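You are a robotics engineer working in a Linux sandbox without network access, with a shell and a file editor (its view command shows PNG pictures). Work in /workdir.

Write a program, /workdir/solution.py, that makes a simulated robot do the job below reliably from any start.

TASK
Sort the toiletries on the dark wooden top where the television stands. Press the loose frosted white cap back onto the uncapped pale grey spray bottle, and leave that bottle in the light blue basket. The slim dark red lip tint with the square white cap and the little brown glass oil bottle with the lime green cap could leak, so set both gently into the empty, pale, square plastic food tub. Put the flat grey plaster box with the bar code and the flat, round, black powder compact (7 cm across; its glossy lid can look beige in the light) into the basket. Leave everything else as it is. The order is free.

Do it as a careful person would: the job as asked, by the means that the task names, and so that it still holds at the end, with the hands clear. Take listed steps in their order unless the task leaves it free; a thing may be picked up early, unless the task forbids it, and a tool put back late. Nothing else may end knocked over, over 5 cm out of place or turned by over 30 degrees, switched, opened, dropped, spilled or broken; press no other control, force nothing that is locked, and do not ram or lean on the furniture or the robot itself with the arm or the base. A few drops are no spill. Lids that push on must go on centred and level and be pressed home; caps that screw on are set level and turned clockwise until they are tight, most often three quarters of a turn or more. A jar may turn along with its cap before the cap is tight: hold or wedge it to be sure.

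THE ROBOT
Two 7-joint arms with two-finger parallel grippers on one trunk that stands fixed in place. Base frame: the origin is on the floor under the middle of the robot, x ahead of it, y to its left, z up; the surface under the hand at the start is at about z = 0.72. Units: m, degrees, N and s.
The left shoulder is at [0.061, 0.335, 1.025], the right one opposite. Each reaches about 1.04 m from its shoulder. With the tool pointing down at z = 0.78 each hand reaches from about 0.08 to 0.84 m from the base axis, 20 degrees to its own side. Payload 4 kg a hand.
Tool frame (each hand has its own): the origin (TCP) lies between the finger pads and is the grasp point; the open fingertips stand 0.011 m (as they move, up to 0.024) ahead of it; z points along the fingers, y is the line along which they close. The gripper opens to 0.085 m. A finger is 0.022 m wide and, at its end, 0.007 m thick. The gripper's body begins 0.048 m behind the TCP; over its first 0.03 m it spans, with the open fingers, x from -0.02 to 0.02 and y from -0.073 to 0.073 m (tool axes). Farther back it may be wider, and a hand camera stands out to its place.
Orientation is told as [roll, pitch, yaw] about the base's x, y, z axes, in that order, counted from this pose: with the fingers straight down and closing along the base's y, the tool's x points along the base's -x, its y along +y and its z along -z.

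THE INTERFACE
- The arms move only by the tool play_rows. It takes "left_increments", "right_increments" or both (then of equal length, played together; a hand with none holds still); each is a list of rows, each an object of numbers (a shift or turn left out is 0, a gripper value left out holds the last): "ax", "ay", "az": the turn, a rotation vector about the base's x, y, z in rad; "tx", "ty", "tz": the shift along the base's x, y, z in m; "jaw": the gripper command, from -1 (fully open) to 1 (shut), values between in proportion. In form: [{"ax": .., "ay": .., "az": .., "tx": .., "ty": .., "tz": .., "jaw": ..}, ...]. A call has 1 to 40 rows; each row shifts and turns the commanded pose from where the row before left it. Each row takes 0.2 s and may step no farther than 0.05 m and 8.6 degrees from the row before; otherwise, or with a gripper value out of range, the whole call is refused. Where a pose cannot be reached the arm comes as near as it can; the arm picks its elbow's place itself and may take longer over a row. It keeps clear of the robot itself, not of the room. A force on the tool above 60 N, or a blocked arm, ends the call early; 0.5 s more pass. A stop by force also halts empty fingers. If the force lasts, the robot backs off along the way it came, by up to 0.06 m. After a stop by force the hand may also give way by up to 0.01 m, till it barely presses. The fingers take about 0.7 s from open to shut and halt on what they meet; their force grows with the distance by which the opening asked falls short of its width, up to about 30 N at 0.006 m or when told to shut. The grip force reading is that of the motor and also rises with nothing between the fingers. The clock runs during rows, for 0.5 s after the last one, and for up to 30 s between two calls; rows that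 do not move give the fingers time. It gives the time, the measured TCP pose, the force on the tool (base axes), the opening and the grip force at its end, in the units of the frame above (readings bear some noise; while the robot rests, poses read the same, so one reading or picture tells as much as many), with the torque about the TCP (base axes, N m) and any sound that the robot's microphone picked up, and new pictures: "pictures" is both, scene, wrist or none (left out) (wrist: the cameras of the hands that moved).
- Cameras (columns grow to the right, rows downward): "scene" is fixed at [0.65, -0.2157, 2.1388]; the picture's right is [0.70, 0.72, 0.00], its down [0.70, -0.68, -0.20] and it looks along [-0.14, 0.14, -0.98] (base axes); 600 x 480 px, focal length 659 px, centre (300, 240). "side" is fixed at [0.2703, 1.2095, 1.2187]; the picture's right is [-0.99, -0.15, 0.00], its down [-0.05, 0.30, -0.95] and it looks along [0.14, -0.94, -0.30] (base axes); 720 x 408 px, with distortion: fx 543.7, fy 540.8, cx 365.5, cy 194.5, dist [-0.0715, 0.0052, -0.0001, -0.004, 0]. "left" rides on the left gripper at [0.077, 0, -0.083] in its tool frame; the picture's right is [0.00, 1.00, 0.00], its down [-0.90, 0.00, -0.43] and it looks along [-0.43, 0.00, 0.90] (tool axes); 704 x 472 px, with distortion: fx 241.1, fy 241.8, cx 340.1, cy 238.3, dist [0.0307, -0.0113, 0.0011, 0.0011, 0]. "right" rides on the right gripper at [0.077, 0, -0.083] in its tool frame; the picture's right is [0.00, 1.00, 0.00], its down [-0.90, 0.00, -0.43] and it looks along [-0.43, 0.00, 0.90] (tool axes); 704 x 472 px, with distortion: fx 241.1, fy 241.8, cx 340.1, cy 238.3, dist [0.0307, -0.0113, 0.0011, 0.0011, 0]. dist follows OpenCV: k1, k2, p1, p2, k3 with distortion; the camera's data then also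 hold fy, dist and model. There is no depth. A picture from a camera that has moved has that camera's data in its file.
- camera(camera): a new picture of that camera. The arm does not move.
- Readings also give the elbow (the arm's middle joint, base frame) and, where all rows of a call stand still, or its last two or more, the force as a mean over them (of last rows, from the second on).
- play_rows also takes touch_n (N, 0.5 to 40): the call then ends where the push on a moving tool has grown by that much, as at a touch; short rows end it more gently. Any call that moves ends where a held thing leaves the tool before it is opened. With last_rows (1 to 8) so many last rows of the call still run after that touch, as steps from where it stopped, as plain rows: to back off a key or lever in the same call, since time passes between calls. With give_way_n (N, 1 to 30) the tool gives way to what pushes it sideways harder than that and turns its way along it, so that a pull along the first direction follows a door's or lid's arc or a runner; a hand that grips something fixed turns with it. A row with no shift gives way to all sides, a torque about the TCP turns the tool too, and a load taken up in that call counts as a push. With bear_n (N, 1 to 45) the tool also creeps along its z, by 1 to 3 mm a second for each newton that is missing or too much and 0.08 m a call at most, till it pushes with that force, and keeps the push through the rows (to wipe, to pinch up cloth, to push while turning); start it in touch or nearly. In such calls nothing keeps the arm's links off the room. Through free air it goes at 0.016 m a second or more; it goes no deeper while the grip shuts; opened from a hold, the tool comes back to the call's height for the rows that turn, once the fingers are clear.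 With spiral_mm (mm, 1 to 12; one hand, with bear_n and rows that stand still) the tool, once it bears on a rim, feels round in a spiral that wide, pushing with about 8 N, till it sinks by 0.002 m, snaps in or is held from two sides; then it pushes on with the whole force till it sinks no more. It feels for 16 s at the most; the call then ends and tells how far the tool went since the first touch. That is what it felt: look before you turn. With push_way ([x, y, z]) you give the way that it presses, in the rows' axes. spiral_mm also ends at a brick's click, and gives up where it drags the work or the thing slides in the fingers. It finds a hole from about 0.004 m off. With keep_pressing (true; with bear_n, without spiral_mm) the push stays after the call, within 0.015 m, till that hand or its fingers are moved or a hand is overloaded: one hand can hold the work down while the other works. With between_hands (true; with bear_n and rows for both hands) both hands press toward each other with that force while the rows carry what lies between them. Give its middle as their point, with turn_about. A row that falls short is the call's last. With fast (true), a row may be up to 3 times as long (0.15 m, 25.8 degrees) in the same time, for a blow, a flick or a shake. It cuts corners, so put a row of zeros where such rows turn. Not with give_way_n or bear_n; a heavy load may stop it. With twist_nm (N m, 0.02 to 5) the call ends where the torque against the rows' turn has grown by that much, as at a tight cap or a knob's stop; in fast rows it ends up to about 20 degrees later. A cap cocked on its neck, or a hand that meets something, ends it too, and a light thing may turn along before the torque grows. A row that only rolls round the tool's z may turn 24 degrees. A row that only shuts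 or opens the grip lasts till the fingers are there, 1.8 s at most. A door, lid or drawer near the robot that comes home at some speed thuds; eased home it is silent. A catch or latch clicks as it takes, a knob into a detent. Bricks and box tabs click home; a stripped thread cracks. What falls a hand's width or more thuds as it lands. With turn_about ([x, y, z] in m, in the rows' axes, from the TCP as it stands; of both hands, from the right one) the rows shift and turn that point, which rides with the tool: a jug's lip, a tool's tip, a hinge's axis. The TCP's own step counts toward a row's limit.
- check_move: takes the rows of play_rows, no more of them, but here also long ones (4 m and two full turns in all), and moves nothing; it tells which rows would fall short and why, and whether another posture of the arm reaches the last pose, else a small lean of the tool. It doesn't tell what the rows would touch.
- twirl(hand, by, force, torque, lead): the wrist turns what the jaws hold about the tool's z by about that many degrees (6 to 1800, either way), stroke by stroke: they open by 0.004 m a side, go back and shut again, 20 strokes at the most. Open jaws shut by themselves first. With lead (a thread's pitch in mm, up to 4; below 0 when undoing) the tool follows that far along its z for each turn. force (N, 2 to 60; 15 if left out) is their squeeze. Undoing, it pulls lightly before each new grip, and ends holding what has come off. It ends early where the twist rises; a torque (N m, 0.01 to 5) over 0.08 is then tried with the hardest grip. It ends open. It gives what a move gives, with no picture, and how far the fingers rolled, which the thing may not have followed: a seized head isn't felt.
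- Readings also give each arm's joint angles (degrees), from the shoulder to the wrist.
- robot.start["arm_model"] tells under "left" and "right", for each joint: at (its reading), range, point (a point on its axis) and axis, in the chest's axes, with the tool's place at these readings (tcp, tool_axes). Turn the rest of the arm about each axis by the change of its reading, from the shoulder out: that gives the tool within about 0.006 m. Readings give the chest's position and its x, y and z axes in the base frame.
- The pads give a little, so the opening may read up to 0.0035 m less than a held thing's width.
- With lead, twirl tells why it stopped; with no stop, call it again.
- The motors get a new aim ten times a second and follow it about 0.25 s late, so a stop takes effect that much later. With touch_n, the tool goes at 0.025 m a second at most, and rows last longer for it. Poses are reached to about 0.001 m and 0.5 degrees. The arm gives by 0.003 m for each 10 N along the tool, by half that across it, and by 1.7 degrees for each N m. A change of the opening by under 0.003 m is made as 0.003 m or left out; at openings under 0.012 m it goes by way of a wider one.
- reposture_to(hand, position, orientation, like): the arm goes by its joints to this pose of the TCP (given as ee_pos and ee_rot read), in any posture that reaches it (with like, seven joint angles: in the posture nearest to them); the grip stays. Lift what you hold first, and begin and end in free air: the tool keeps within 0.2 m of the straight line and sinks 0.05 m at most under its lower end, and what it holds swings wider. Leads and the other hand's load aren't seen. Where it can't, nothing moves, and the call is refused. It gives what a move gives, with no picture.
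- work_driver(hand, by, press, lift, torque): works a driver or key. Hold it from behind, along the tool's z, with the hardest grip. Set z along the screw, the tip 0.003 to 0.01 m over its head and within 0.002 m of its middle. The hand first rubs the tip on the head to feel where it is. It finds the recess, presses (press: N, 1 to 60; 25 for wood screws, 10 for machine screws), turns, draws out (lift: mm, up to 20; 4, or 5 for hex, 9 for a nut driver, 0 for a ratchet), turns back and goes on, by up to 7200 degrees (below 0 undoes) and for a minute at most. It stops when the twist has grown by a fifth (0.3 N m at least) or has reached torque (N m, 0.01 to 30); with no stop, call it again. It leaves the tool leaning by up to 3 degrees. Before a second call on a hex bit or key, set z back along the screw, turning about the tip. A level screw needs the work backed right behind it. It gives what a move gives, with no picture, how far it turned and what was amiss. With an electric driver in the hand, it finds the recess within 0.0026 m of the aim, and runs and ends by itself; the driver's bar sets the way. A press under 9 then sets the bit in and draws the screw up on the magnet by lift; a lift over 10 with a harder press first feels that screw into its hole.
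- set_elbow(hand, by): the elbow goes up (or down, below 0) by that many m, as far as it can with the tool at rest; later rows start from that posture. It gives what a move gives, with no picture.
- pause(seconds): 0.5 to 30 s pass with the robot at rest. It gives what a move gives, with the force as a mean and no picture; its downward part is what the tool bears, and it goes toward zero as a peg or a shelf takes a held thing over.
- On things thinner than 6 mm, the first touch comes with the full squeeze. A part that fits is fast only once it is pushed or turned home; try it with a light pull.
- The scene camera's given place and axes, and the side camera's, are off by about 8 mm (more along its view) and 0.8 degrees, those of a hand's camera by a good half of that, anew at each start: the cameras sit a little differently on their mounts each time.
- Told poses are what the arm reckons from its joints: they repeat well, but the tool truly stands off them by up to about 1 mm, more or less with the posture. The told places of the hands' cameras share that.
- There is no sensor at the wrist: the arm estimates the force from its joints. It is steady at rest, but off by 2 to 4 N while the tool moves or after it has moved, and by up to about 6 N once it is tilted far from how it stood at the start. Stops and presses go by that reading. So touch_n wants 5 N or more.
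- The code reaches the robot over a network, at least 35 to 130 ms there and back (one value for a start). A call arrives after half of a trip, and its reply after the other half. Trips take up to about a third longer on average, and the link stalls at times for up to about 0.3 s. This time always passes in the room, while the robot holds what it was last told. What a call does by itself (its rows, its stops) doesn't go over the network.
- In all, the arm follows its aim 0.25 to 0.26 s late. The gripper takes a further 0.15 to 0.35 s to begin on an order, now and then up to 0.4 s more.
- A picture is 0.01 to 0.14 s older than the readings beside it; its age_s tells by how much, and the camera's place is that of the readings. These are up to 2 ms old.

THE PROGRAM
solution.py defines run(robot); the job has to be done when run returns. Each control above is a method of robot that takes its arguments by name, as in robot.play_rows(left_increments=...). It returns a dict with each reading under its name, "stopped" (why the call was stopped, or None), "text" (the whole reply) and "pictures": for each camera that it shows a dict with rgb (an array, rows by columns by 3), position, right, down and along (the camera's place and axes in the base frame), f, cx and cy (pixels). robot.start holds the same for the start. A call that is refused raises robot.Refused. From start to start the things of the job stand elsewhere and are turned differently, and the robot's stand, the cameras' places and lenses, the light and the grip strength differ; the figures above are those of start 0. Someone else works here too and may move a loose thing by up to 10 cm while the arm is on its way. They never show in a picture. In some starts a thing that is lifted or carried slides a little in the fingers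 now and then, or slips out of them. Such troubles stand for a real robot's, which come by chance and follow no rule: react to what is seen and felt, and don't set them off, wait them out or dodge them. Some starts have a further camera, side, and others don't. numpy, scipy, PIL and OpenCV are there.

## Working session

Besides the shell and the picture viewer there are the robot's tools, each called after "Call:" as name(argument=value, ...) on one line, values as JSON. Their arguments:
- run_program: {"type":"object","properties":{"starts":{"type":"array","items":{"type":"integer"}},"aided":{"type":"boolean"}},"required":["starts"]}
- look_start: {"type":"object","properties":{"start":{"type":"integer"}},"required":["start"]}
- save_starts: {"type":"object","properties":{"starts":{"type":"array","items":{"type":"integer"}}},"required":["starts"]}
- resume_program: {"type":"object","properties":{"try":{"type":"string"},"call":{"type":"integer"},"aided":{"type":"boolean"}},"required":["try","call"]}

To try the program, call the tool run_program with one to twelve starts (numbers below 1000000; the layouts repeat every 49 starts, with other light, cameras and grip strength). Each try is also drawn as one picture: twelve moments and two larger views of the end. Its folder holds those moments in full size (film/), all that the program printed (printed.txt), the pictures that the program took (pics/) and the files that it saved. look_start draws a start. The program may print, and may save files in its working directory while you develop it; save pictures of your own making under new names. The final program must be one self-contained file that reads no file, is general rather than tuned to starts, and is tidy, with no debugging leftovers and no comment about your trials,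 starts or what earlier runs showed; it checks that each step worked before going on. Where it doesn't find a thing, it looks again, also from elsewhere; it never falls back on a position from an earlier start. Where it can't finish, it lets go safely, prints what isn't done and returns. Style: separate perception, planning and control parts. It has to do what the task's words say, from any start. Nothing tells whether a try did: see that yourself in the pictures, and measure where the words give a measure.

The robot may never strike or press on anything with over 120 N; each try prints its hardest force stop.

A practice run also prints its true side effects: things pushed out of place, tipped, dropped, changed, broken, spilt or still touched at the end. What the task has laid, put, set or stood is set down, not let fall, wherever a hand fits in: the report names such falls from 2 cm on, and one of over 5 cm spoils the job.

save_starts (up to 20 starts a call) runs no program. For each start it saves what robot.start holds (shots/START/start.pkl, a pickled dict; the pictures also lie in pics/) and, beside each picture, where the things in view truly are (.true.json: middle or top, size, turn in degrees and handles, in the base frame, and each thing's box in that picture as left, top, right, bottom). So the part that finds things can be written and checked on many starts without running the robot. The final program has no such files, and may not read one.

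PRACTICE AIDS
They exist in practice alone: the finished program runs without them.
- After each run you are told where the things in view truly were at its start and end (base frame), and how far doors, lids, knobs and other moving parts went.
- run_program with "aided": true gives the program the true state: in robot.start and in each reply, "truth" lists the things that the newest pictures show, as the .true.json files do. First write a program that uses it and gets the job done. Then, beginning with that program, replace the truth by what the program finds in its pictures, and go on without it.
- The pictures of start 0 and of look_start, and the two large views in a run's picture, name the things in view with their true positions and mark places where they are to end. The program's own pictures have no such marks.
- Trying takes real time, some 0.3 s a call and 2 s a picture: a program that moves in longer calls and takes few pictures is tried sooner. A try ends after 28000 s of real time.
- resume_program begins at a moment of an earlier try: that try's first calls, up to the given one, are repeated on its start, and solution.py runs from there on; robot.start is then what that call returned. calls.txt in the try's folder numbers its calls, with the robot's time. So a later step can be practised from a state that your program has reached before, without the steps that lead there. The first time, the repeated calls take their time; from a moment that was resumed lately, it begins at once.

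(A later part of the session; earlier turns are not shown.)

Call:
run_program(starts=[0,100,102,110,104,133], aided=true)

```text
start 0: the program ran to its end; ended at 267 s after 233 calls; force stops 0; side effects: none; picture: runs/028_start0/film.png
truly, at the start (base frame, m): face mist bottle middle [0.48, -0.199, 0.779], turned 30.0 degrees; lip tint middle [0.433, -0.029, 0.757], turned -65.0 degrees; food box middle [0.574, 0.371, 0.745], turned 168.0 degrees; hair oil bottle middle [0.56, 0.12, 0.755], turned -90.0 degrees; powder compact middle [0.475, 0.087, 0.725], turned -103.0 degrees; plastic basket middle [0.46, -0.117, 0.774], turned -103.0 degrees; plaster box middle [0.422, -0.412, 0.729], turned -40.0 degrees; face mist bottle button middle [0.48, -0.199, 0.848], slid to -0.0 (shut 0.0, open 0.005); television middle [0.676, -0.265, 0.925], turned -90.0 degrees; body scrub tube middle [0.438, -0.18, 0.782], turned -171.0 degrees; day cream tube middle [0.406, -0.153, 0.78], turned 161.0 degrees; baby shoe middle [0.482, -0.12, 0.774]; face wash tube middle [0.412, -0.12, 0.782], turned 140.0 degrees; face mist bottle cap middle [0.52, -0.29, 0.738], turned -90.0 degrees; baby shoe middle [0.491, -0.062, 0.774]; lip tint cap middle [0.433, -0.029, 0.803], turned -65.0 degrees
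truly, at the end (base frame, m): face mist bottle middle [0.481, -0.199, 0.779], turned 30.0 degrees; lip tint middle [0.433, -0.029, 0.757], turned -65.0 degrees; food box middle [0.574, 0.371, 0.745], turned 168.0 degrees; hair oil bottle middle [0.56, 0.12, 0.755], turned -90.0 degrees; powder compact middle [0.475, 0.087, 0.725], turned -103.0 degrees; plastic basket middle [0.46, -0.117, 0.774], turned -103.0 degrees; plaster box middle [0.422, -0.412, 0.729], turned -40.0 degrees; face mist bottle button middle [0.481, -0.199, 0.848], slid to -0.0 (shut 0.0, open 0.005); face mist bottle cap middle [0.481, -0.199, 0.843], turned -79.0 degrees; day cream tube middle [0.406, -0.153, 0.78], turned 161.0 degrees; face wash tube middle [0.412, -0.12, 0.782], turned 140.0 degrees; body scrub tube middle [0.438, -0.18, 0.782], turned -171.0 degrees; lip tint cap middle [0.433, -0.029, 0.803], turned -65.0 degrees; baby shoe middle [0.482, -0.12, 0.774]; baby shoe middle [0.491, -0.062, 0.774]; face mask box middle [0.481, -0.129, 0.74], turned -103.0 degrees
truly, parts that move: face mist bottle button slides from 0 (shut) to 5 (open) mm: -0 at the start, -0 to -0 on the way, -0 at the end; pill box lid turns from 0 (shut) to 105 (open) degrees: -0 at the start, -0 to -0 on the way, -0 at the end; powder compact lid turns from 0 (shut) to 110 (open) degrees: -0 at the start, -0 to -0 on the way, -0 at the end; television power button slides from 0 (shut) to 2 (open) mm: -0 at the start, -0 to -0 on the way, -0 at the end; floss box lid turns from 0 (shut) to 105 (open) degrees: -0 at the start, -0 to -0 on the way, -0 at the end; earbud case lid turns from 0 (shut) to 105 (open) degrees: -0 at the start, -0 to -0 on the way, -0 at the end
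The bottle is capped and all four things are in their containers.
t=267 hooks FT ["114.8 !! Trouble the cap does not go over the bottle's collar"]

start 100: the program ran to its end; ended at 466 s after 468 calls; force stops 0; side effects: none; picture: runs/028_start100/film.png
truly, at the start (base frame, m): face mist bottle middle [0.553, -0.056, 0.779], turned -15.0 degrees; lip tint middle [0.639, 0.098, 0.757], turned -110.0 degrees; food box middle [0.889, 0.192, 0.745], turned -172.0 degrees; hair oil bottle middle [0.834, 0.113, 0.755], turned -135.0 degrees; powder compact middle [0.878, 0.358, 0.725], turned -109.0 degrees; plastic basket middle [0.596, 0.016, 0.774], turned -148.0 degrees; plaster box middle [0.361, -0.165, 0.729], turned -85.0 degrees; face mist bottle button middle [0.553, -0.056, 0.848], slid to -0.0 (shut 0.0, open 0.005); television middle [0.645, -0.241, 0.925], turned -135.0 degrees; body scrub tube middle [0.536, -0.012, 0.782], turned 144.0 degrees; day cream tube middle [0.533, 0.029, 0.78], turned 116.0 degrees; face mist bottle cap middle [0.516, -0.148, 0.738], turned -135.0 degrees; face wash tube middle [0.56, 0.048, 0.782], turned 95.0 degrees; pill box lid middle [0.407, -0.16, 0.732], turned to -0.0 degrees (shut 0.0, open 105.0); baby shoe middle [0.61, -0.001, 0.774]; paper slip middle [0.453, -0.122, 0.72], its own corners [[0.463, -0.072, 0.72], [0.405, -0.138, 0.72], [0.443, -0.171, 0.72], [0.5, -0.105, 0.72]], 100% lying open
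truly, at the end (base frame, m): face mist bottle middle [0.553, -0.056, 0.779], turned -16.0 degrees; lip tint middle [0.639, 0.098, 0.757], turned -110.0 degrees; food box middle [0.889, 0.192, 0.745], turned -172.0 degrees; hair oil bottle middle [0.834, 0.113, 0.755], turned -135.0 degrees; powder compact middle [0.878, 0.358, 0.725], turned -109.0 degrees; plastic basket middle [0.596, 0.016, 0.774], turned -148.0 degrees; plaster box middle [0.361, -0.165, 0.729], turned -85.0 degrees; face mist bottle button middle [0.553, -0.056, 0.848], slid to -0.0 (shut 0.0, open 0.005); face mist bottle cap middle [0.553, -0.056, 0.843], turned 25.0 degrees; pill box lid middle [0.407, -0.16, 0.732], turned to -0.0 degrees (shut 0.0, open 105.0); pill box middle [0.407, -0.161, 0.724], turned -157.0 degrees; paper slip middle [0.453, -0.122, 0.721], its own corners [[0.463, -0.072, 0.72], [0.405, -0.138, 0.72], [0.443, -0.171, 0.72], [0.5, -0.105, 0.72]], 100% lying open; body scrub tube middle [0.536, -0.012, 0.782], turned 144.0 degrees; day cream tube middle [0.533, 0.029, 0.78], turned 116.0 degrees; television middle [0.645, -0.241, 0.925], turned -135.0 degrees; battery pack middle [0.401, -0.248, 0.728], turned -131.0 degrees
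truly, parts that move: face mist bottle button slides from 0 (shut) to 5 (open) mm: -0 at the start, -0 to -0 on the way, -0 at the end; pill box lid turns from 0 (shut) to 105 (open) degrees: -0 at the start, -0 to -0 on the way, -0 at the end; earbud case lid turns from 0 (shut) to 105 (open) degrees: -0 at the start, -0 to -0 on the way, -0 at the end; television power button slides from 0 (shut) to 2 (open) mm: -0 at the start, -0 to -0 on the way, -0 at the end; powder compact lid turns from 0 (shut) to 110 (open) degrees: -0 at the start, -0 to -0 on the way, -0 at the end; floss box lid turns from 0 (shut) to 105 (open) degrees: -0 at the start, -0 to -0 on the way, -0 at the end
The bottle is capped and all four things are in their containers.
t=466 hooks FFFT ["108.1 !! Trouble the cap does not go over the bottle's collar", "214.2 !! Trouble the cap does not go over the bottle's collar", "329.2 !! Trouble the cap does not go over the bottle's collar"]

start 102: the program ran to its end; ended at 114 s after 113 calls; force stops 0; side effects: none; picture: runs/028_start102/film.png
truly, at the start (base frame, m): face mist bottle middle [0.517, -0.092, 0.779], turned -15.0 degrees; lip tint middle [0.604, 0.062, 0.757], turned -110.0 degrees; food box middle [0.838, 0.211, 0.745], turned 81.0 degrees; hair oil bottle middle [0.799, 0.078, 0.755], turned -135.0 degrees; powder compact middle [0.689, 0.142, 0.725], turned 139.0 degrees; plastic basket middle [0.561, -0.019, 0.774], turned -148.0 degrees; plaster box middle [0.326, -0.201, 0.729], turned -85.0 degrees; face mist bottle button middle [0.517, -0.092, 0.848], slid to -0.0 (shut 0.0, open 0.005); television middle [0.609, -0.277, 0.925], turned -135.0 degrees; body scrub tube middle [0.5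, -0.048, 0.782], turned 144.0 degrees; day cream tube middle [0.497, -0.006, 0.78], turned 116.0 degrees; face mist bottle cap middle [0.481, -0.184, 0.738], turned -135.0 degrees; face wash tube middle [0.525, 0.012, 0.782], turned 95.0 degrees; baby shoe middle [0.574, -0.036, 0.774]; pill box lid middle [0.371, -0.196, 0.732], turned to -0.0 degrees (shut 0.0, open 105.0); paper slip middle [0.417, -0.157, 0.72], its own corners [[0.427, -0.107, 0.72], [0.369, -0.174, 0.72], [0.407, -0.207, 0.72], [0.465, -0.14, 0.72]], 100% lying open
truly, at the end (base frame, m): face mist bottle middle [0.517, -0.092, 0.779], turned -15.0 degrees; food box middle [0.838, 0.211, 0.745], turned 81.0 degrees; hair oil bottle middle [0.799, 0.078, 0.755], turned -135.0 degrees; powder compact middle [0.689, 0.142, 0.725], turned 139.0 degrees; plastic basket middle [0.561, -0.019, 0.774], turned -148.0 degrees; plaster box middle [0.326, -0.201, 0.729], turned -85.0 degrees; face mist bottle button middle [0.517, -0.092, 0.848], slid to -0.0 (shut 0.0, open 0.005); face mist bottle cap middle [0.517, -0.092, 0.843], turned 25.0 degrees; body scrub tube middle [0.5, -0.048, 0.782], turned 144.0 degrees; day cream tube middle [0.497, -0.006, 0.78], turned 116.0 degrees; pill box lid middle [0.371, -0.196, 0.732], turned to -0.0 degrees (shut 0.0, open 105.0); pill box middle [0.372, -0.196, 0.724], turned -157.0 degrees; paper slip middle [0.417, -0.157, 0.72], its own corners [[0.427, -0.107, 0.72], [0.369, -0.174, 0.72], [0.407, -0.207, 0.72], [0.465, -0.14, 0.72]], 100% lying open; television middle [0.609, -0.277, 0.925], turned -135.0 degrees; face wash tube middle [0.525, 0.012, 0.782], turned 95.0 degrees; body scrub tube cap middle [0.5, -0.048, 0.732], turned 144.0 degrees
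truly, parts that move: face mist bottle button slides from 0 (shut) to 5 (open) mm: -0 at the start, -0 to -0 on the way, -0 at the end; pill box lid turns from 0 (shut) to 105 (open) degrees: -0 at the start, -0 to -0 on the way, -0 at the end; powder compact lid turns from 0 (shut) to 110 (open) degrees: -0 at the start, -0 to -0 on the way, -0 at the end; television power button slides from 0 (shut) to 2 (open) mm: -0 at the start, -0 to -0 on the way, -0 at the end; floss box lid turns from 0 (shut) to 105 (open) degrees: -0 at the start, -0 to -0 on the way, -0 at the end; earbud case lid turns from 0 (shut) to 105 (open) degrees: -0 at the start, -0 to -0 on the way, -0 at the end
The bottle is capped and all four things are in their containers.
t=114 hooks T []

start 110: the program ran to its end; ended at 423 s after 441 calls; force stops 0; side effects: none; picture: runs/028_start110/film.png
truly, at the start (base frame, m): face mist bottle middle [0.481, 0.351, 0.779], turned 30.0 degrees; lip tint middle [0.433, 0.521, 0.757], turned -65.0 degrees; food box middle [0.515, 0.922, 0.745], turned -64.0 degrees; hair oil bottle middle [0.56, 0.67, 0.755], turned -90.0 degrees; powder compact middle [0.448, 0.676, 0.725], turned -113.0 degrees; plastic basket middle [0.461, 0.433, 0.774], turned -103.0 degrees; plaster box middle [0.423, 0.138, 0.729], turned -40.0 degrees; face mist bottle button middle [0.481, 0.351, 0.848], slid to -0.0 (shut 0.0, open 0.005); lip tint cap middle [0.433, 0.521, 0.803], turned -65.0 degrees; pill box lid middle [0.451, 0.174, 0.732], turned to -0.0 degrees (shut 0.0, open 105.0); battery pack middle [0.508, 0.108, 0.728], turned -86.0 degrees; pill box middle [0.451, 0.174, 0.724], turned -112.0 degrees; face wash tube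 middle [0.413, 0.43, 0.782], turned 140.0 degrees; day cream tube middle [0.406, 0.397, 0.78], turned 161.0 degrees; coat button middle [0.55, 0.029, 0.722], turned -90.0 degrees; body scrub tube middle [0.438, 0.37, 0.782], turned -171.0 degrees
truly, at the end (base frame, m): face mist bottle middle [0.481, 0.351, 0.779], turned 29.0 degrees; food box middle [0.515, 0.922, 0.745], turned -64.0 degrees; hair oil bottle middle [0.56, 0.67, 0.755], turned -90.0 degrees; powder compact middle [0.448, 0.676, 0.725], turned -113.0 degrees; plastic basket middle [0.461, 0.433, 0.774], turned -103.0 degrees; plaster box middle [0.423, 0.138, 0.729], turned -40.0 degrees; lip tint cap middle [0.433, 0.521, 0.803], turned -65.0 degrees; face wash tube middle [0.413, 0.43, 0.782], turned 140.0 degrees; face mist bottle button middle [0.481, 0.351, 0.848], slid to -0.0 (shut 0.0, open 0.005); face mist bottle cap middle [0.481, 0.351, 0.843], turned -64.0 degrees; day cream tube middle [0.406, 0.397, 0.78], turned 161.0 degrees; baby shoe middle [0.491, 0.488, 0.774]; baby shoe middle [0.482, 0.43, 0.774]; body scrub tube middle [0.438, 0.37, 0.782], turned -171.0 degrees; soap box middle [0.484, 0.487, 0.74], turned -13.0 degrees; face wash tube cap middle [0.413, 0.43, 0.732], turned 140.0 degrees
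truly, parts that move: face mist bottle button slides from 0 (shut) to 5 (open) mm: -0 at the start, -0 to -0 on the way, -0 at the end; pill box lid turns from 0 (shut) to 105 (open) degrees: -0 at the start, -0 to -0 on the way, -0 at the end; earbud case lid turns from 0 (shut) to 105 (open) degrees: -0 at the start, -0 to -0 on the way, -0 at the end; floss box lid turns from 0 (shut) to 105 (open) degrees: -0 at the start, -0 to -0 on the way, -0 at the end; powder compact lid turns from 0 (shut) to 110 (open) degrees: -0 at the start, -0 to -0 on the way, -0 at the end; television power button slides from 0 (shut) to 2 (open) mm: -0 at the start, -0 to -0 on the way, -0 at the end
The bottle is capped and all four things are in their containers.
t=423 hooks FFFT ["109.8 !! Trouble the cap does not go over the bottle's collar", "210.8 !! Trouble the cap does not go over the bottle's collar", "298.2 !! Trouble the cap does not go over the bottle's collar"]

start 104: the program ran to its end; ended at 339 s after 341 calls; force stops 0; side effects: none; picture: runs/028_start104/film.png
truly, at the start (base frame, m): face mist bottle middle [0.553, -0.056, 0.779], turned -15.0 degrees; lip tint middle [0.639, 0.098, 0.757], turned -110.0 degrees; food box middle [0.861, 0.323, 0.745], turned -116.0 degrees; hair oil bottle middle [0.834, 0.113, 0.755], turned -135.0 degrees; powder compact middle [0.743, 0.137, 0.725], turned 78.0 degrees; plastic basket middle [0.596, 0.016, 0.774], turned -148.0 degrees; plaster box middle [0.361, -0.165, 0.729], turned -85.0 degrees; television middle [0.645, -0.241, 0.925], turned -135.0 degrees; face mist bottle button middle [0.553, -0.056, 0.848], slid to -0.0 (shut 0.0, open 0.005); lip tint cap middle [0.639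, 0.098, 0.803], turned -110.0 degrees; face wash tube middle [0.56, 0.048, 0.782], turned 95.0 degrees; day cream tube middle [0.533, 0.029, 0.78], turned 116.0 degrees; pill box lid middle [0.407, -0.16, 0.732], turned to -0.0 degrees (shut 0.0, open 105.0); face mist bottle cap middle [0.516, -0.148, 0.738], turned -135.0 degrees; body scrub tube middle [0.536, -0.012, 0.782], turned 144.0 degrees; floss box lid middle [0.496, -0.235, 0.733], turned to -0.0 degrees (shut 0.0, open 105.0)
truly, at the end (base frame, m): face mist bottle middle [0.553, -0.056, 0.779], turned -14.0 degrees; lip tint middle [0.639, 0.098, 0.757], turned -110.0 degrees; food box middle [0.861, 0.323, 0.745], turned -116.0 degrees; hair oil bottle middle [0.834, 0.113, 0.755], turned -135.0 degrees; powder compact middle [0.743, 0.137, 0.725], turned 78.0 degrees; plastic basket middle [0.596, 0.016, 0.774], turned -148.0 degrees; plaster box middle [0.361, -0.165, 0.729], turned -85.0 degrees; face mist bottle button middle [0.553, -0.056, 0.848], slid to -0.0 (shut 0.0, open 0.005); face mist bottle cap middle [0.553, -0.056, 0.843], turned -77.0 degrees; pill box lid middle [0.407, -0.16, 0.732], turned to -0.0 degrees (shut 0.0, open 105.0); pill box middle [0.407, -0.16, 0.724], turned -157.0 degrees; paper slip middle [0.453, -0.122, 0.721], its own corners [[0.463, -0.072, 0.72], [0.405, -0.138, 0.72], [0.443, -0.171, 0.72], [0.5, -0.105, 0.72]], 100% lying open; body scrub tube middle [0.536, -0.012, 0.782], turned 144.0 degrees; day cream tube middle [0.533, 0.029, 0.78], turned 116.0 degrees; television middle [0.645, -0.241, 0.925], turned -135.0 degrees; battery pack middle [0.401, -0.248, 0.728], turned -131.0 degrees
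truly, parts that move: face mist bottle button slides from 0 (shut) to 5 (open) mm: -0 at the start, -0 to -0 on the way, -0 at the end; pill box lid turns from 0 (shut) to 105 (open) degrees: -0 at the start, -0 to -0 on the way, -0 at the end; floss box lid turns from 0 (shut) to 105 (open) degrees: -0 at the start, -0 to -0 on the way, -0 at the end; powder compact lid turns from 0 (shut) to 110 (open) degrees: -0 at the start, -0 to -0 on the way, -0 at the end; television power button slides from 0 (shut) to 2 (open) mm: -0 at the start, -0 to -0 on the way, -0 at the end; earbud case lid turns from 0 (shut) to 105 (open) degrees: -0 at the start, -0 to -0 on the way, -0 at the end
The bottle is capped and all four things are in their containers.
t=339 hooks FFT [" 89.4 !! Trouble the cap does not go over the bottle's collar", "199.9 !! Trouble the cap does not go over the bottle's collar"]

start 133: the program ran to its end; ended at 378 s after 371 calls; force stops 0; side effects: note slip was pushed out of place; picture: runs/028_start133/film.png
truly, at the start (base frame, m): face mist bottle middle [0.68, -0.199, 0.779], turned 30.0 degrees; lip tint middle [0.633, -0.029, 0.757], turned -65.0 degrees; food box middle [0.639, 0.426, 0.745], turned -127.0 degrees; hair oil bottle middle [0.76, 0.12, 0.755], turned -90.0 degrees; powder compact middle [0.777, 0.239, 0.725], turned -12.0 degrees; plastic basket middle [0.66, -0.117, 0.774], turned -103.0 degrees; plaster box middle [0.622, -0.412, 0.729], turned -40.0 degrees; face mist bottle button middle [0.68, -0.199, 0.848], slid to -0.0 (shut 0.0, open 0.005); day cream tube middle [0.606, -0.153, 0.78], turned 161.0 degrees; face wash tube middle [0.612, -0.12, 0.782], turned 140.0 degrees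; body scrub tube middle [0.638, -0.18, 0.782], turned -171.0 degrees; lip tint cap middle [0.633, -0.029, 0.803], turned -65.0 degrees; baby shoe middle [0.682, -0.12, 0.774]; baby shoe middle [0.691, -0.062, 0.774]; face mask box middle [0.681, -0.129, 0.74], turned -103.0 degrees
truly, at the end (base frame, m): face mist bottle middle [0.681, -0.199, 0.779], turned 30.0 degrees; lip tint middle [0.633, -0.029, 0.757], turned -65.0 degrees; food box middle [0.639, 0.426, 0.745], turned -127.0 degrees; hair oil bottle middle [0.76, 0.12, 0.755], turned -90.0 degrees; powder compact middle [0.777, 0.239, 0.725], turned -12.0 degrees; plastic basket middle [0.66, -0.117, 0.774], turned -103.0 degrees; plaster box middle [0.622, -0.412, 0.729], turned -40.0 degrees; face mist bottle button middle [0.681, -0.199, 0.848], slid to -0.0 (shut 0.0, open 0.005); face mist bottle cap middle [0.681, -0.199, 0.843], turned -103.0 degrees; day cream tube middle [0.606, -0.153, 0.78], turned 161.0 degrees; body scrub tube middle [0.638, -0.18, 0.782], turned -171.0 degrees; paper slip middle [0.707, -0.202, 0.851], its own corners [[0.697, -0.155, 0.838], [0.688, -0.24, 0.828], [0.721, -0.25, 0.858], [0.726, -0.165, 0.877]], 69% lying open; face wash tube middle [0.612, -0.12, 0.782], turned 140.0 degrees; day cream tube cap middle [0.606, -0.153, 0.732], turned 161.0 degrees; body scrub tube cap middle [0.638, -0.18, 0.732], turned -171.0 degrees; face wash tube cap middle [0.612, -0.12, 0.732], turned 140.0 degrees
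truly, parts that move: face mist bottle button slides from 0 (shut) to 5 (open) mm: -0 at the start, -0 to -0 on the way, -0 at the end; pill box lid turns from 0 (shut) to 105 (open) degrees: -0 at the start, -0 to -0 on the way, -0 at the end; television power button slides from 0 (shut) to 2 (open) mm: -0 at the start, -0 to -0 on the way, -0 at the end; powder compact lid turns from 0 (shut) to 110 (open) degrees: -0 at the start, -0 to -0 on the way, -0 at the end; floss box lid turns from 0 (shut) to 105 (open) degrees: -0 at the start, -0 to -0 on the way, -0 at the end; earbud case lid turns from 0 (shut) to 105 (open) degrees: -0 at the start, -0 to -0 on the way, -0 at the end
The bottle is capped and all four things are in their containers.
t=378 hooks FFT ["117.0 !! Trouble the cap does not go over the bottle's collar", "240.0 !! Trouble the cap does not go over the bottle's collar"]
```

```bash
cd /workdir; for d in runs/028*; do echo $d; grep "MODE\|HOOK\|!!\|hooked\|press\|locate spray" $d/log.txt | cut -c7-70 | sed 's/ q\[.*//;s/ (left.*//;s/ (right.*//' | tr '\n' ';'; echo; done
```

```text
runs/028_start0
locate spray bottle err [1.0, 0.3, -0.0] tilt None ['0.77'];MODE 91 0.005;HOOK False;!! Trouble the cap does not go over the bottle's collar;locate spray bottle err [1.0, -0.1, -0.0] tilt None None;MODE 221 0.0035;  hooked None r [0.4788, -0.1963, 0.8711] h-60 l0;HOOK True;  press True r [0.4816, -0.1978, 0.8855] h10 l1;
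runs/028_start100
locate spray bottle err [-1.1, 0.4, -0.0] tilt None ['0.78', '0.;MODE 263 0.005;  hooked stopped in row 14;HOOK False;!! Trouble the cap does not go over the bottle's collar;locate spray bottle err [-0.7, 0.1, -0.0] tilt None None;MODE 33 0.0035;  hooked stopped in row 5;HOOK False;!! Trouble the cap does not go over the bottle's collar;locate spray bottle err [-0.8, -0.1, -0.0] tilt None None;MODE 163 0.0025;  hooked stopped in row 14;HOOK False;!! Trouble the cap does not go over the bottle's collar;locate spray bottle err [-0.5, -0.1, -0.0] tilt None None;MODE 293 0;  hooked None l [0.5524, -0.0583, 0.871] h-49 l0;HOOK True;  press True r [0.5534, -0.0569, 0.8848] h0 l0;
runs/028_start102
locate spray bottle err [0.1, -0.0, -0.0] tilt None ['0.80', '0.;MODE 176 0.005;  hooked stopped in row 14;HOOK True;  press True r [0.5171, -0.091, 0.8844] h0 l1;
runs/028_start104
locate spray bottle err [-0.4, -0.1, -0.0] tilt None ['0.78', '0;MODE 307 0.005;HOOK False;!! Trouble the cap does not go over the bottle's collar;locate spray bottle err [-0.7, 0.1, -0.0] tilt None None;MODE 77 0.0035;  hooked stopped in row 14;HOOK False;!! Trouble the cap does not go over the bottle's collar;locate spray bottle err [0.1, -0.5, -0.0] tilt None None;MODE 207 0.0025;  hooked None l [0.5532, -0.0563, 0.8705] h-100 l0;HOOK True;  press True r [0.553, -0.056, 0.8842] h0 l0;
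runs/028_start110
locate spray bottle err [-0.4, -0.0, -0.0] tilt None ['0.83', '0;MODE 68 0.005;  hooked stopped in row 14;HOOK False;!! Trouble the cap does not go over the bottle's collar;locate spray bottle err [-0.4, -0.1, -0.0] tilt None None;MODE 235 0.0035;  hooked stopped in row 13;HOOK False;!! Trouble the cap does not go over the bottle's collar;locate spray bottle err [-0.2, -0.1, -0.0] tilt None None;MODE 328 0.0025;HOOK False;!! Trouble the cap does not go over the bottle's collar;locate spray bottle err [-0.3, -0.1, -0.0] tilt None None;MODE 98 0;  hooked None l [0.4811, 0.3465, 0.8723] h-59 l-10;HOOK True;  press True l [0.4816, 0.3499, 0.8843] h20 l1;
runs/028_start133
locate spray bottle err [0.4, 0.1, -0.0] tilt None ['0.83', '0.1;MODE 13 0.005;  hooked stopped in row 12;HOOK False;!! Trouble the cap does not go over the bottle's collar;locate spray bottle err [-0.3, 0.3, -0.0] tilt None None;MODE 143 0.0035;  hooked stopped in row 15;HOOK False;!! Trouble the cap does not go over the bottle's collar;locate spray bottle err [-0.2, 0.2, -0.0] tilt None None;MODE 273 0.0025;  hooked None r [0.6793, -0.1998, 0.8698] h-29 l8;HOOK True;  press True r [0.6816, -0.1992, 0.8845] h9 l1;
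```

```bash
cd /workdir; ls; wc -l src/*; cat src/a_common.py
```

```text
build.py
dev
lib_truth.py
pics
runs
shots
sol_dev.py
solution.py
src
start0
  256 src/a_common.py
  507 src/b_perception.py
  510 src/c_planning.py
  175 src/d_control.py
  396 src/e_job.py
 1844 total
"""Sort the toiletries on the television's top.

Parts, in this order:
  models      what the hand and the things of the job look like
  perception  pictures -> the top's edge, camera mounts, heights, poses of things
  planning    poses and paths that are within reach and keep clear of the room
  control     the two arms
  the job     the steps, each with its check
"""
from contextlib import suppress
from copy import copy
from dataclasses import dataclass, replace
from functools import lru_cache, partial
from itertools import combinations, cycle, islice, product
from typing import Callable

import cv2
import numpy as np
from scipy import ndimage
from scipy.optimize import least_squares
from scipy.spatial import cKDTree
from scipy.spatial.transform import Rotation

TOP = 0.72
HANDS = ("left", "right")
UP = np.array([0.0, 0.0, 1.0])


class Trouble(Exception):
    """A step did not go as planned; it may be tried again."""


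class OutOfReach(Trouble):
    """A move cannot be made; nothing has happened."""


def other_side(side):
    return "right" if side == "left" else "left"


def unit(v):
    return v / np.maximum(np.linalg.norm(v, axis=-1, keepdims=True), 1e-12)


def way(degrees):
    """The level unit vector with this azimuth."""
    a = np.radians(degrees)
    return np.stack([np.cos(a), np.sin(a), np.zeros_like(a)], -1)


def azimuth(v):
    return np.degrees(np.arctan2(v[..., 1], v[..., 0]))


def about_z(degrees):
    return Rotation.from_euler("z", degrees, degrees=True).as_matrix()


def signed_angle(a, b, axis):
    return np.degrees(np.arctan2(np.sum(np.cross(a, b) * axis, -1), np.sum(a * b, -1)))


def at_height(point, z):
    return np.array([point[0], point[1], z])


def level_distance(a, b):
    return float(np.linalg.norm(a[:2] - b[:2]))


def ramp(x, zero, one):
    """0 at `zero`, 1 at `one`, linear in between."""
    return np.clip((x - zero) / (one - zero), 0.0, 1.0)


@dataclass(frozen=True)
class Pose:
    """A place `p` and axes `R` (as columns); both may hold many along leading dimensions."""
    p: np.ndarray
    R: np.ndarray

    def __getitem__(self, index):
        return Pose(self.p[index], self.R[index])

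    def __matmul__(self, inner):
        return Pose(self.p + (self.R @ inner.p[..., None])[..., 0], self.R @ inner.R)

    def inverse(self):
        back = np.swapaxes(self.R, -1, -2)
        return Pose(-(back @ self.p[..., None])[..., 0], back)

    def apply(self, points):
        return self.p[..., None, :] + points @ np.swapaxes(self.R, -1, -2)

    def shifted(self, by):
        return Pose(self.p + by, self.R)

    @property
    def yaw(self):
        return azimuth(self.R[..., 0])

    @staticmethod
    def stack(poses):
        return Pose(np.array([a.p for a in poses]), np.array([a.R for a in poses]))


# ======================================================================================
# Models
# ======================================================================================

FULL_OPENING = 0.085
OPEN_PADS = (0.0102, 0.0426, 0.0096)    # x, y and z of the inner corner that the fully open pads show
FINGERS_DOWN = np.diag([-1.0, 1.0, -1.0])
CAMERA_PITCH = 25.5
CAMERA_MOUNT = Pose(np.array([0.077, 0.0, -0.083]),
                    Rotation.from_euler("zy", [90, -CAMERA_PITCH], degrees=True).as_matrix())


def fingertip(opening):
    """How far the fingertips stand ahead of the TCP."""
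    return float(np.interp(opening, [0.0, 0.02, 0.039, 0.047, 0.068, 0.085],
                           [0.024, 0.024, 0.0225, 0.021, 0.0167, 0.011]))


def hand_links(opening):
    """The fingers and the palm in the tool frame: (half width in x, corners in y and z)."""
    y, z = opening / 2, fingertip(opening)
    knuckle = (y + 0.033, z - 0.046)
    driver = (0.066 + 0.09 * opening, -0.088 + 0.1 * (FULL_OPENING - opening))
    finger = [
        (0.011, [(y, z), (y + 0.007, z), (y + 0.012, z - 0.038), (y, z - 0.038)]),
        (0.0135, [(y + 0.008, z - 0.025), knuckle, (y + 0.004, z - 0.052)]),
        (0.0135, [knuckle, (y + 0.018, z - 0.058), (driver[0] - 0.02, driver[1] - 0.008), driver]),
        (0.0195, [(y + 0.002, z - 0.044), (y + 0.016, z - 0.046), (0.022, -0.088), (0.006, -0.082)]),
    ]
    other = [(half, [(-a, b) for a, b in corners]) for half, corners in finger]
    palm = (0.02, [(-0.018, -0.05), (0.018, -0.05), (0.04, -0.08), (-0.04, -0.08)])
    return finger + other + [palm]


@lru_cache(None)
def outline(length, width, corner, gap):
    """Points about `gap` apart round a rectangle with rounded corners, and their outward normals."""
    a, b = length / 2 - corner, width / 2 - corner
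    points, normals = [], []
    for k, (centre, run) in enumerate([((a, b), b), ((-a, b), a), ((-a, -b), b), ((a, -b), a)]):
        centre, n = np.array([*centre, 0.0]), round(2 * run / gap)
        for i in range(n):
            points.append(centre + corner * way(90.0 * k) - way(90.0 * k + 90) * 2 * run * (i + 0.5) / n)
            normals.append(way(90.0 * k))
        n = round(corner * np.pi / 2 / gap)
        for i in range(n):
            normals.append(way(90.0 * (k + (i + 0.5) / n)))
            points.append(centre + corner * normals[-1])
    return np.array(points), np.array(normals)


@dataclass(frozen=True)
class Colours:
    """How the top of a thing looks, in logarithms of the pixel values."""
    red: float          # red less green
    blue: float         # blue less green
    light: float        # brightness less that of the picture's bright parts
    contrast: float     # brightness less that just outside its outline
    spread: float       # from its dark parts to its bright ones
    motley: float       # how far its hues differ from one another


@dataclass(frozen=True)
class Thing:
    """A thing as it stands; its frame lies in the middle of its foot, x along its length."""
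    name: str
    top: tuple                          # length, width and corner radius of its top face
    height: float                       # of that face's outline
    looks: Callable[[Colours], float]   # 0 to 1: how well these colours fit
    rim: float = 0.0                    # for an open container, the width of its rim
    girth: float = 0.0                  # its diameter, where that exceeds the top's
    shoulder: float = 0.0               # the height at which that girth shows as an edge from above
    grips: tuple = ()                   # how high above its foot the pads may end, best first
    play: float = 0.008                 # room on either side between it and the open pads
    squeeze: float = 0.008              # by how much the opening asked falls short of its width

    @property
    def round(self):
        return 2 * self.top[2] >= self.top[0]

    @property
    def symmetry(self):
        return 90 if self.top[0] == self.top[1] else 180

    @property
    def footprint(self):
        return (self.girth, self.girth, self.girth / 2) if self.girth else self.top

    def edges(self, gap):
        """Points on its outline as seen from above, in its own frame, and their normals."""
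        insets = [0.0, self.rim] if self.rim > 0.004 else [0.0]
        rings = [self.ring(inset, gap) for inset in insets]
        if self.shoulder:
            points, normals = outline(*self.footprint, gap)
            rings.append((points + self.shoulder * UP, normals))
        return np.vstack([r[0] for r in rings]), np.vstack([r[1] for r in rings])

    def ring(self, inset, gap):
        length, width, corner = self.top
        points, normals = outline(length - 2 * inset, width - 2 * inset, max(corner - inset, 0.0), gap)
        return points + self.height * UP, normals


def outside(thing, local):
    """How far points, given in a thing's frame, lie outside its footprint."""
    length, width, corner = thing.footprint
    x, y = np.abs(local[..., 0]) - length / 2 + corner, np.abs(local[..., 1]) - width / 2 + corner
    return np.hypot(np.maximum(x, 0), np.maximum(y, 0)) + np.minimum(np.maximum(x, y), 0) - corner


def pale_blue(c):
    return ramp(c.blue - c.red, 0.03, 0.12) * ramp(c.blue - c.red, 0.9, 0.6) * ramp(c.light, -0.9, -0.5)


def neutral(c):
    return ramp(abs(c.red) + abs(c.blue), 0.45, 0.28)


def plain_white(c):
    return neutral(c) * ramp(c.light, -0.9, -0.4) * ramp(c.spread, 0.5, 0.25) * ramp(c.contrast, 0.0, 0.2)


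def lime(c):
    return ramp(c.blue, -0.25, -0.45) * ramp(c.red, -0.5, -0.3) * ramp(c.red, 0.15, 0.05)


def printed_grey(c):
    return neutral(c) * ramp(c.spread, 0.12, 0.25) * ramp(c.light, -1.3, -0.9) * ramp(c.motley, 0.3, 0.15)


def glossy_black(c):
    return ramp(abs(c.red) + abs(c.blue), 0.6, 0.35) * (1 - 0.25 * ramp(c.light, -0.6, -0.2))


BASKET = Thing("basket", (0.2275, 0.1675, 0.056), 0.108, pale_blue, rim=0.0065)
TUB = Thing("tub", (0.092, 0.092, 0.02), 0.05, lambda c: neutral(c) * ramp(c.light, -1.0, -0.6), rim=0.003)
BOTTLE = Thing("spray bottle", (0.0205, 0.0205, 0.01025), 0.1325, plain_white, girth=0.0382, shoulder=0.102)
CAP = Thing("cap", (0.0385, 0.0385, 0.01925), 0.0345, plain_white, grips=(0.0175,), squeeze=0.0055)
TINT = Thing("lip tint", (0.0175, 0.0175, 0.001), 0.101, plain_white, grips=(0.074, 0.08, 0.086), play=0.005)
OIL = Thing("oil bottle", (0.015, 0.015, 0.0075), 0.074, lime, girth=0.021, grips=(0.03, 0.038), squeeze=0.011)
PLASTERS = Thing("plaster box", (0.06, 0.047, 0.0), 0.018, printed_grey, grips=(0.004, 0.007, 0.01),
                 play=0.006, squeeze=0.004)
COMPACT = Thing("powder compact", (0.0675, 0.0675, 0.03375), 0.017, glossy_black, grips=(0.003, 0.005, 0.007))
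THINGS = (BASKET, TUB, BOTTLE, CAP, TINT, OIL, PLASTERS, COMPACT)
GOALS = {CAP: BOTTLE, OIL: TUB, TINT: TUB, COMPACT: BASKET, PLASTERS: BASKET}

FLOOR = 0.003           # thickness of the containers' floors
WALL_SLOPE = 0.16       # how far their walls draw in per metre of depth
CAP_SEAT = 0.102        # height above the bottle's foot of the cap's rim when it is on
COLLAR = 0.112          # height of the collar's top, over which the cap only just fits
```

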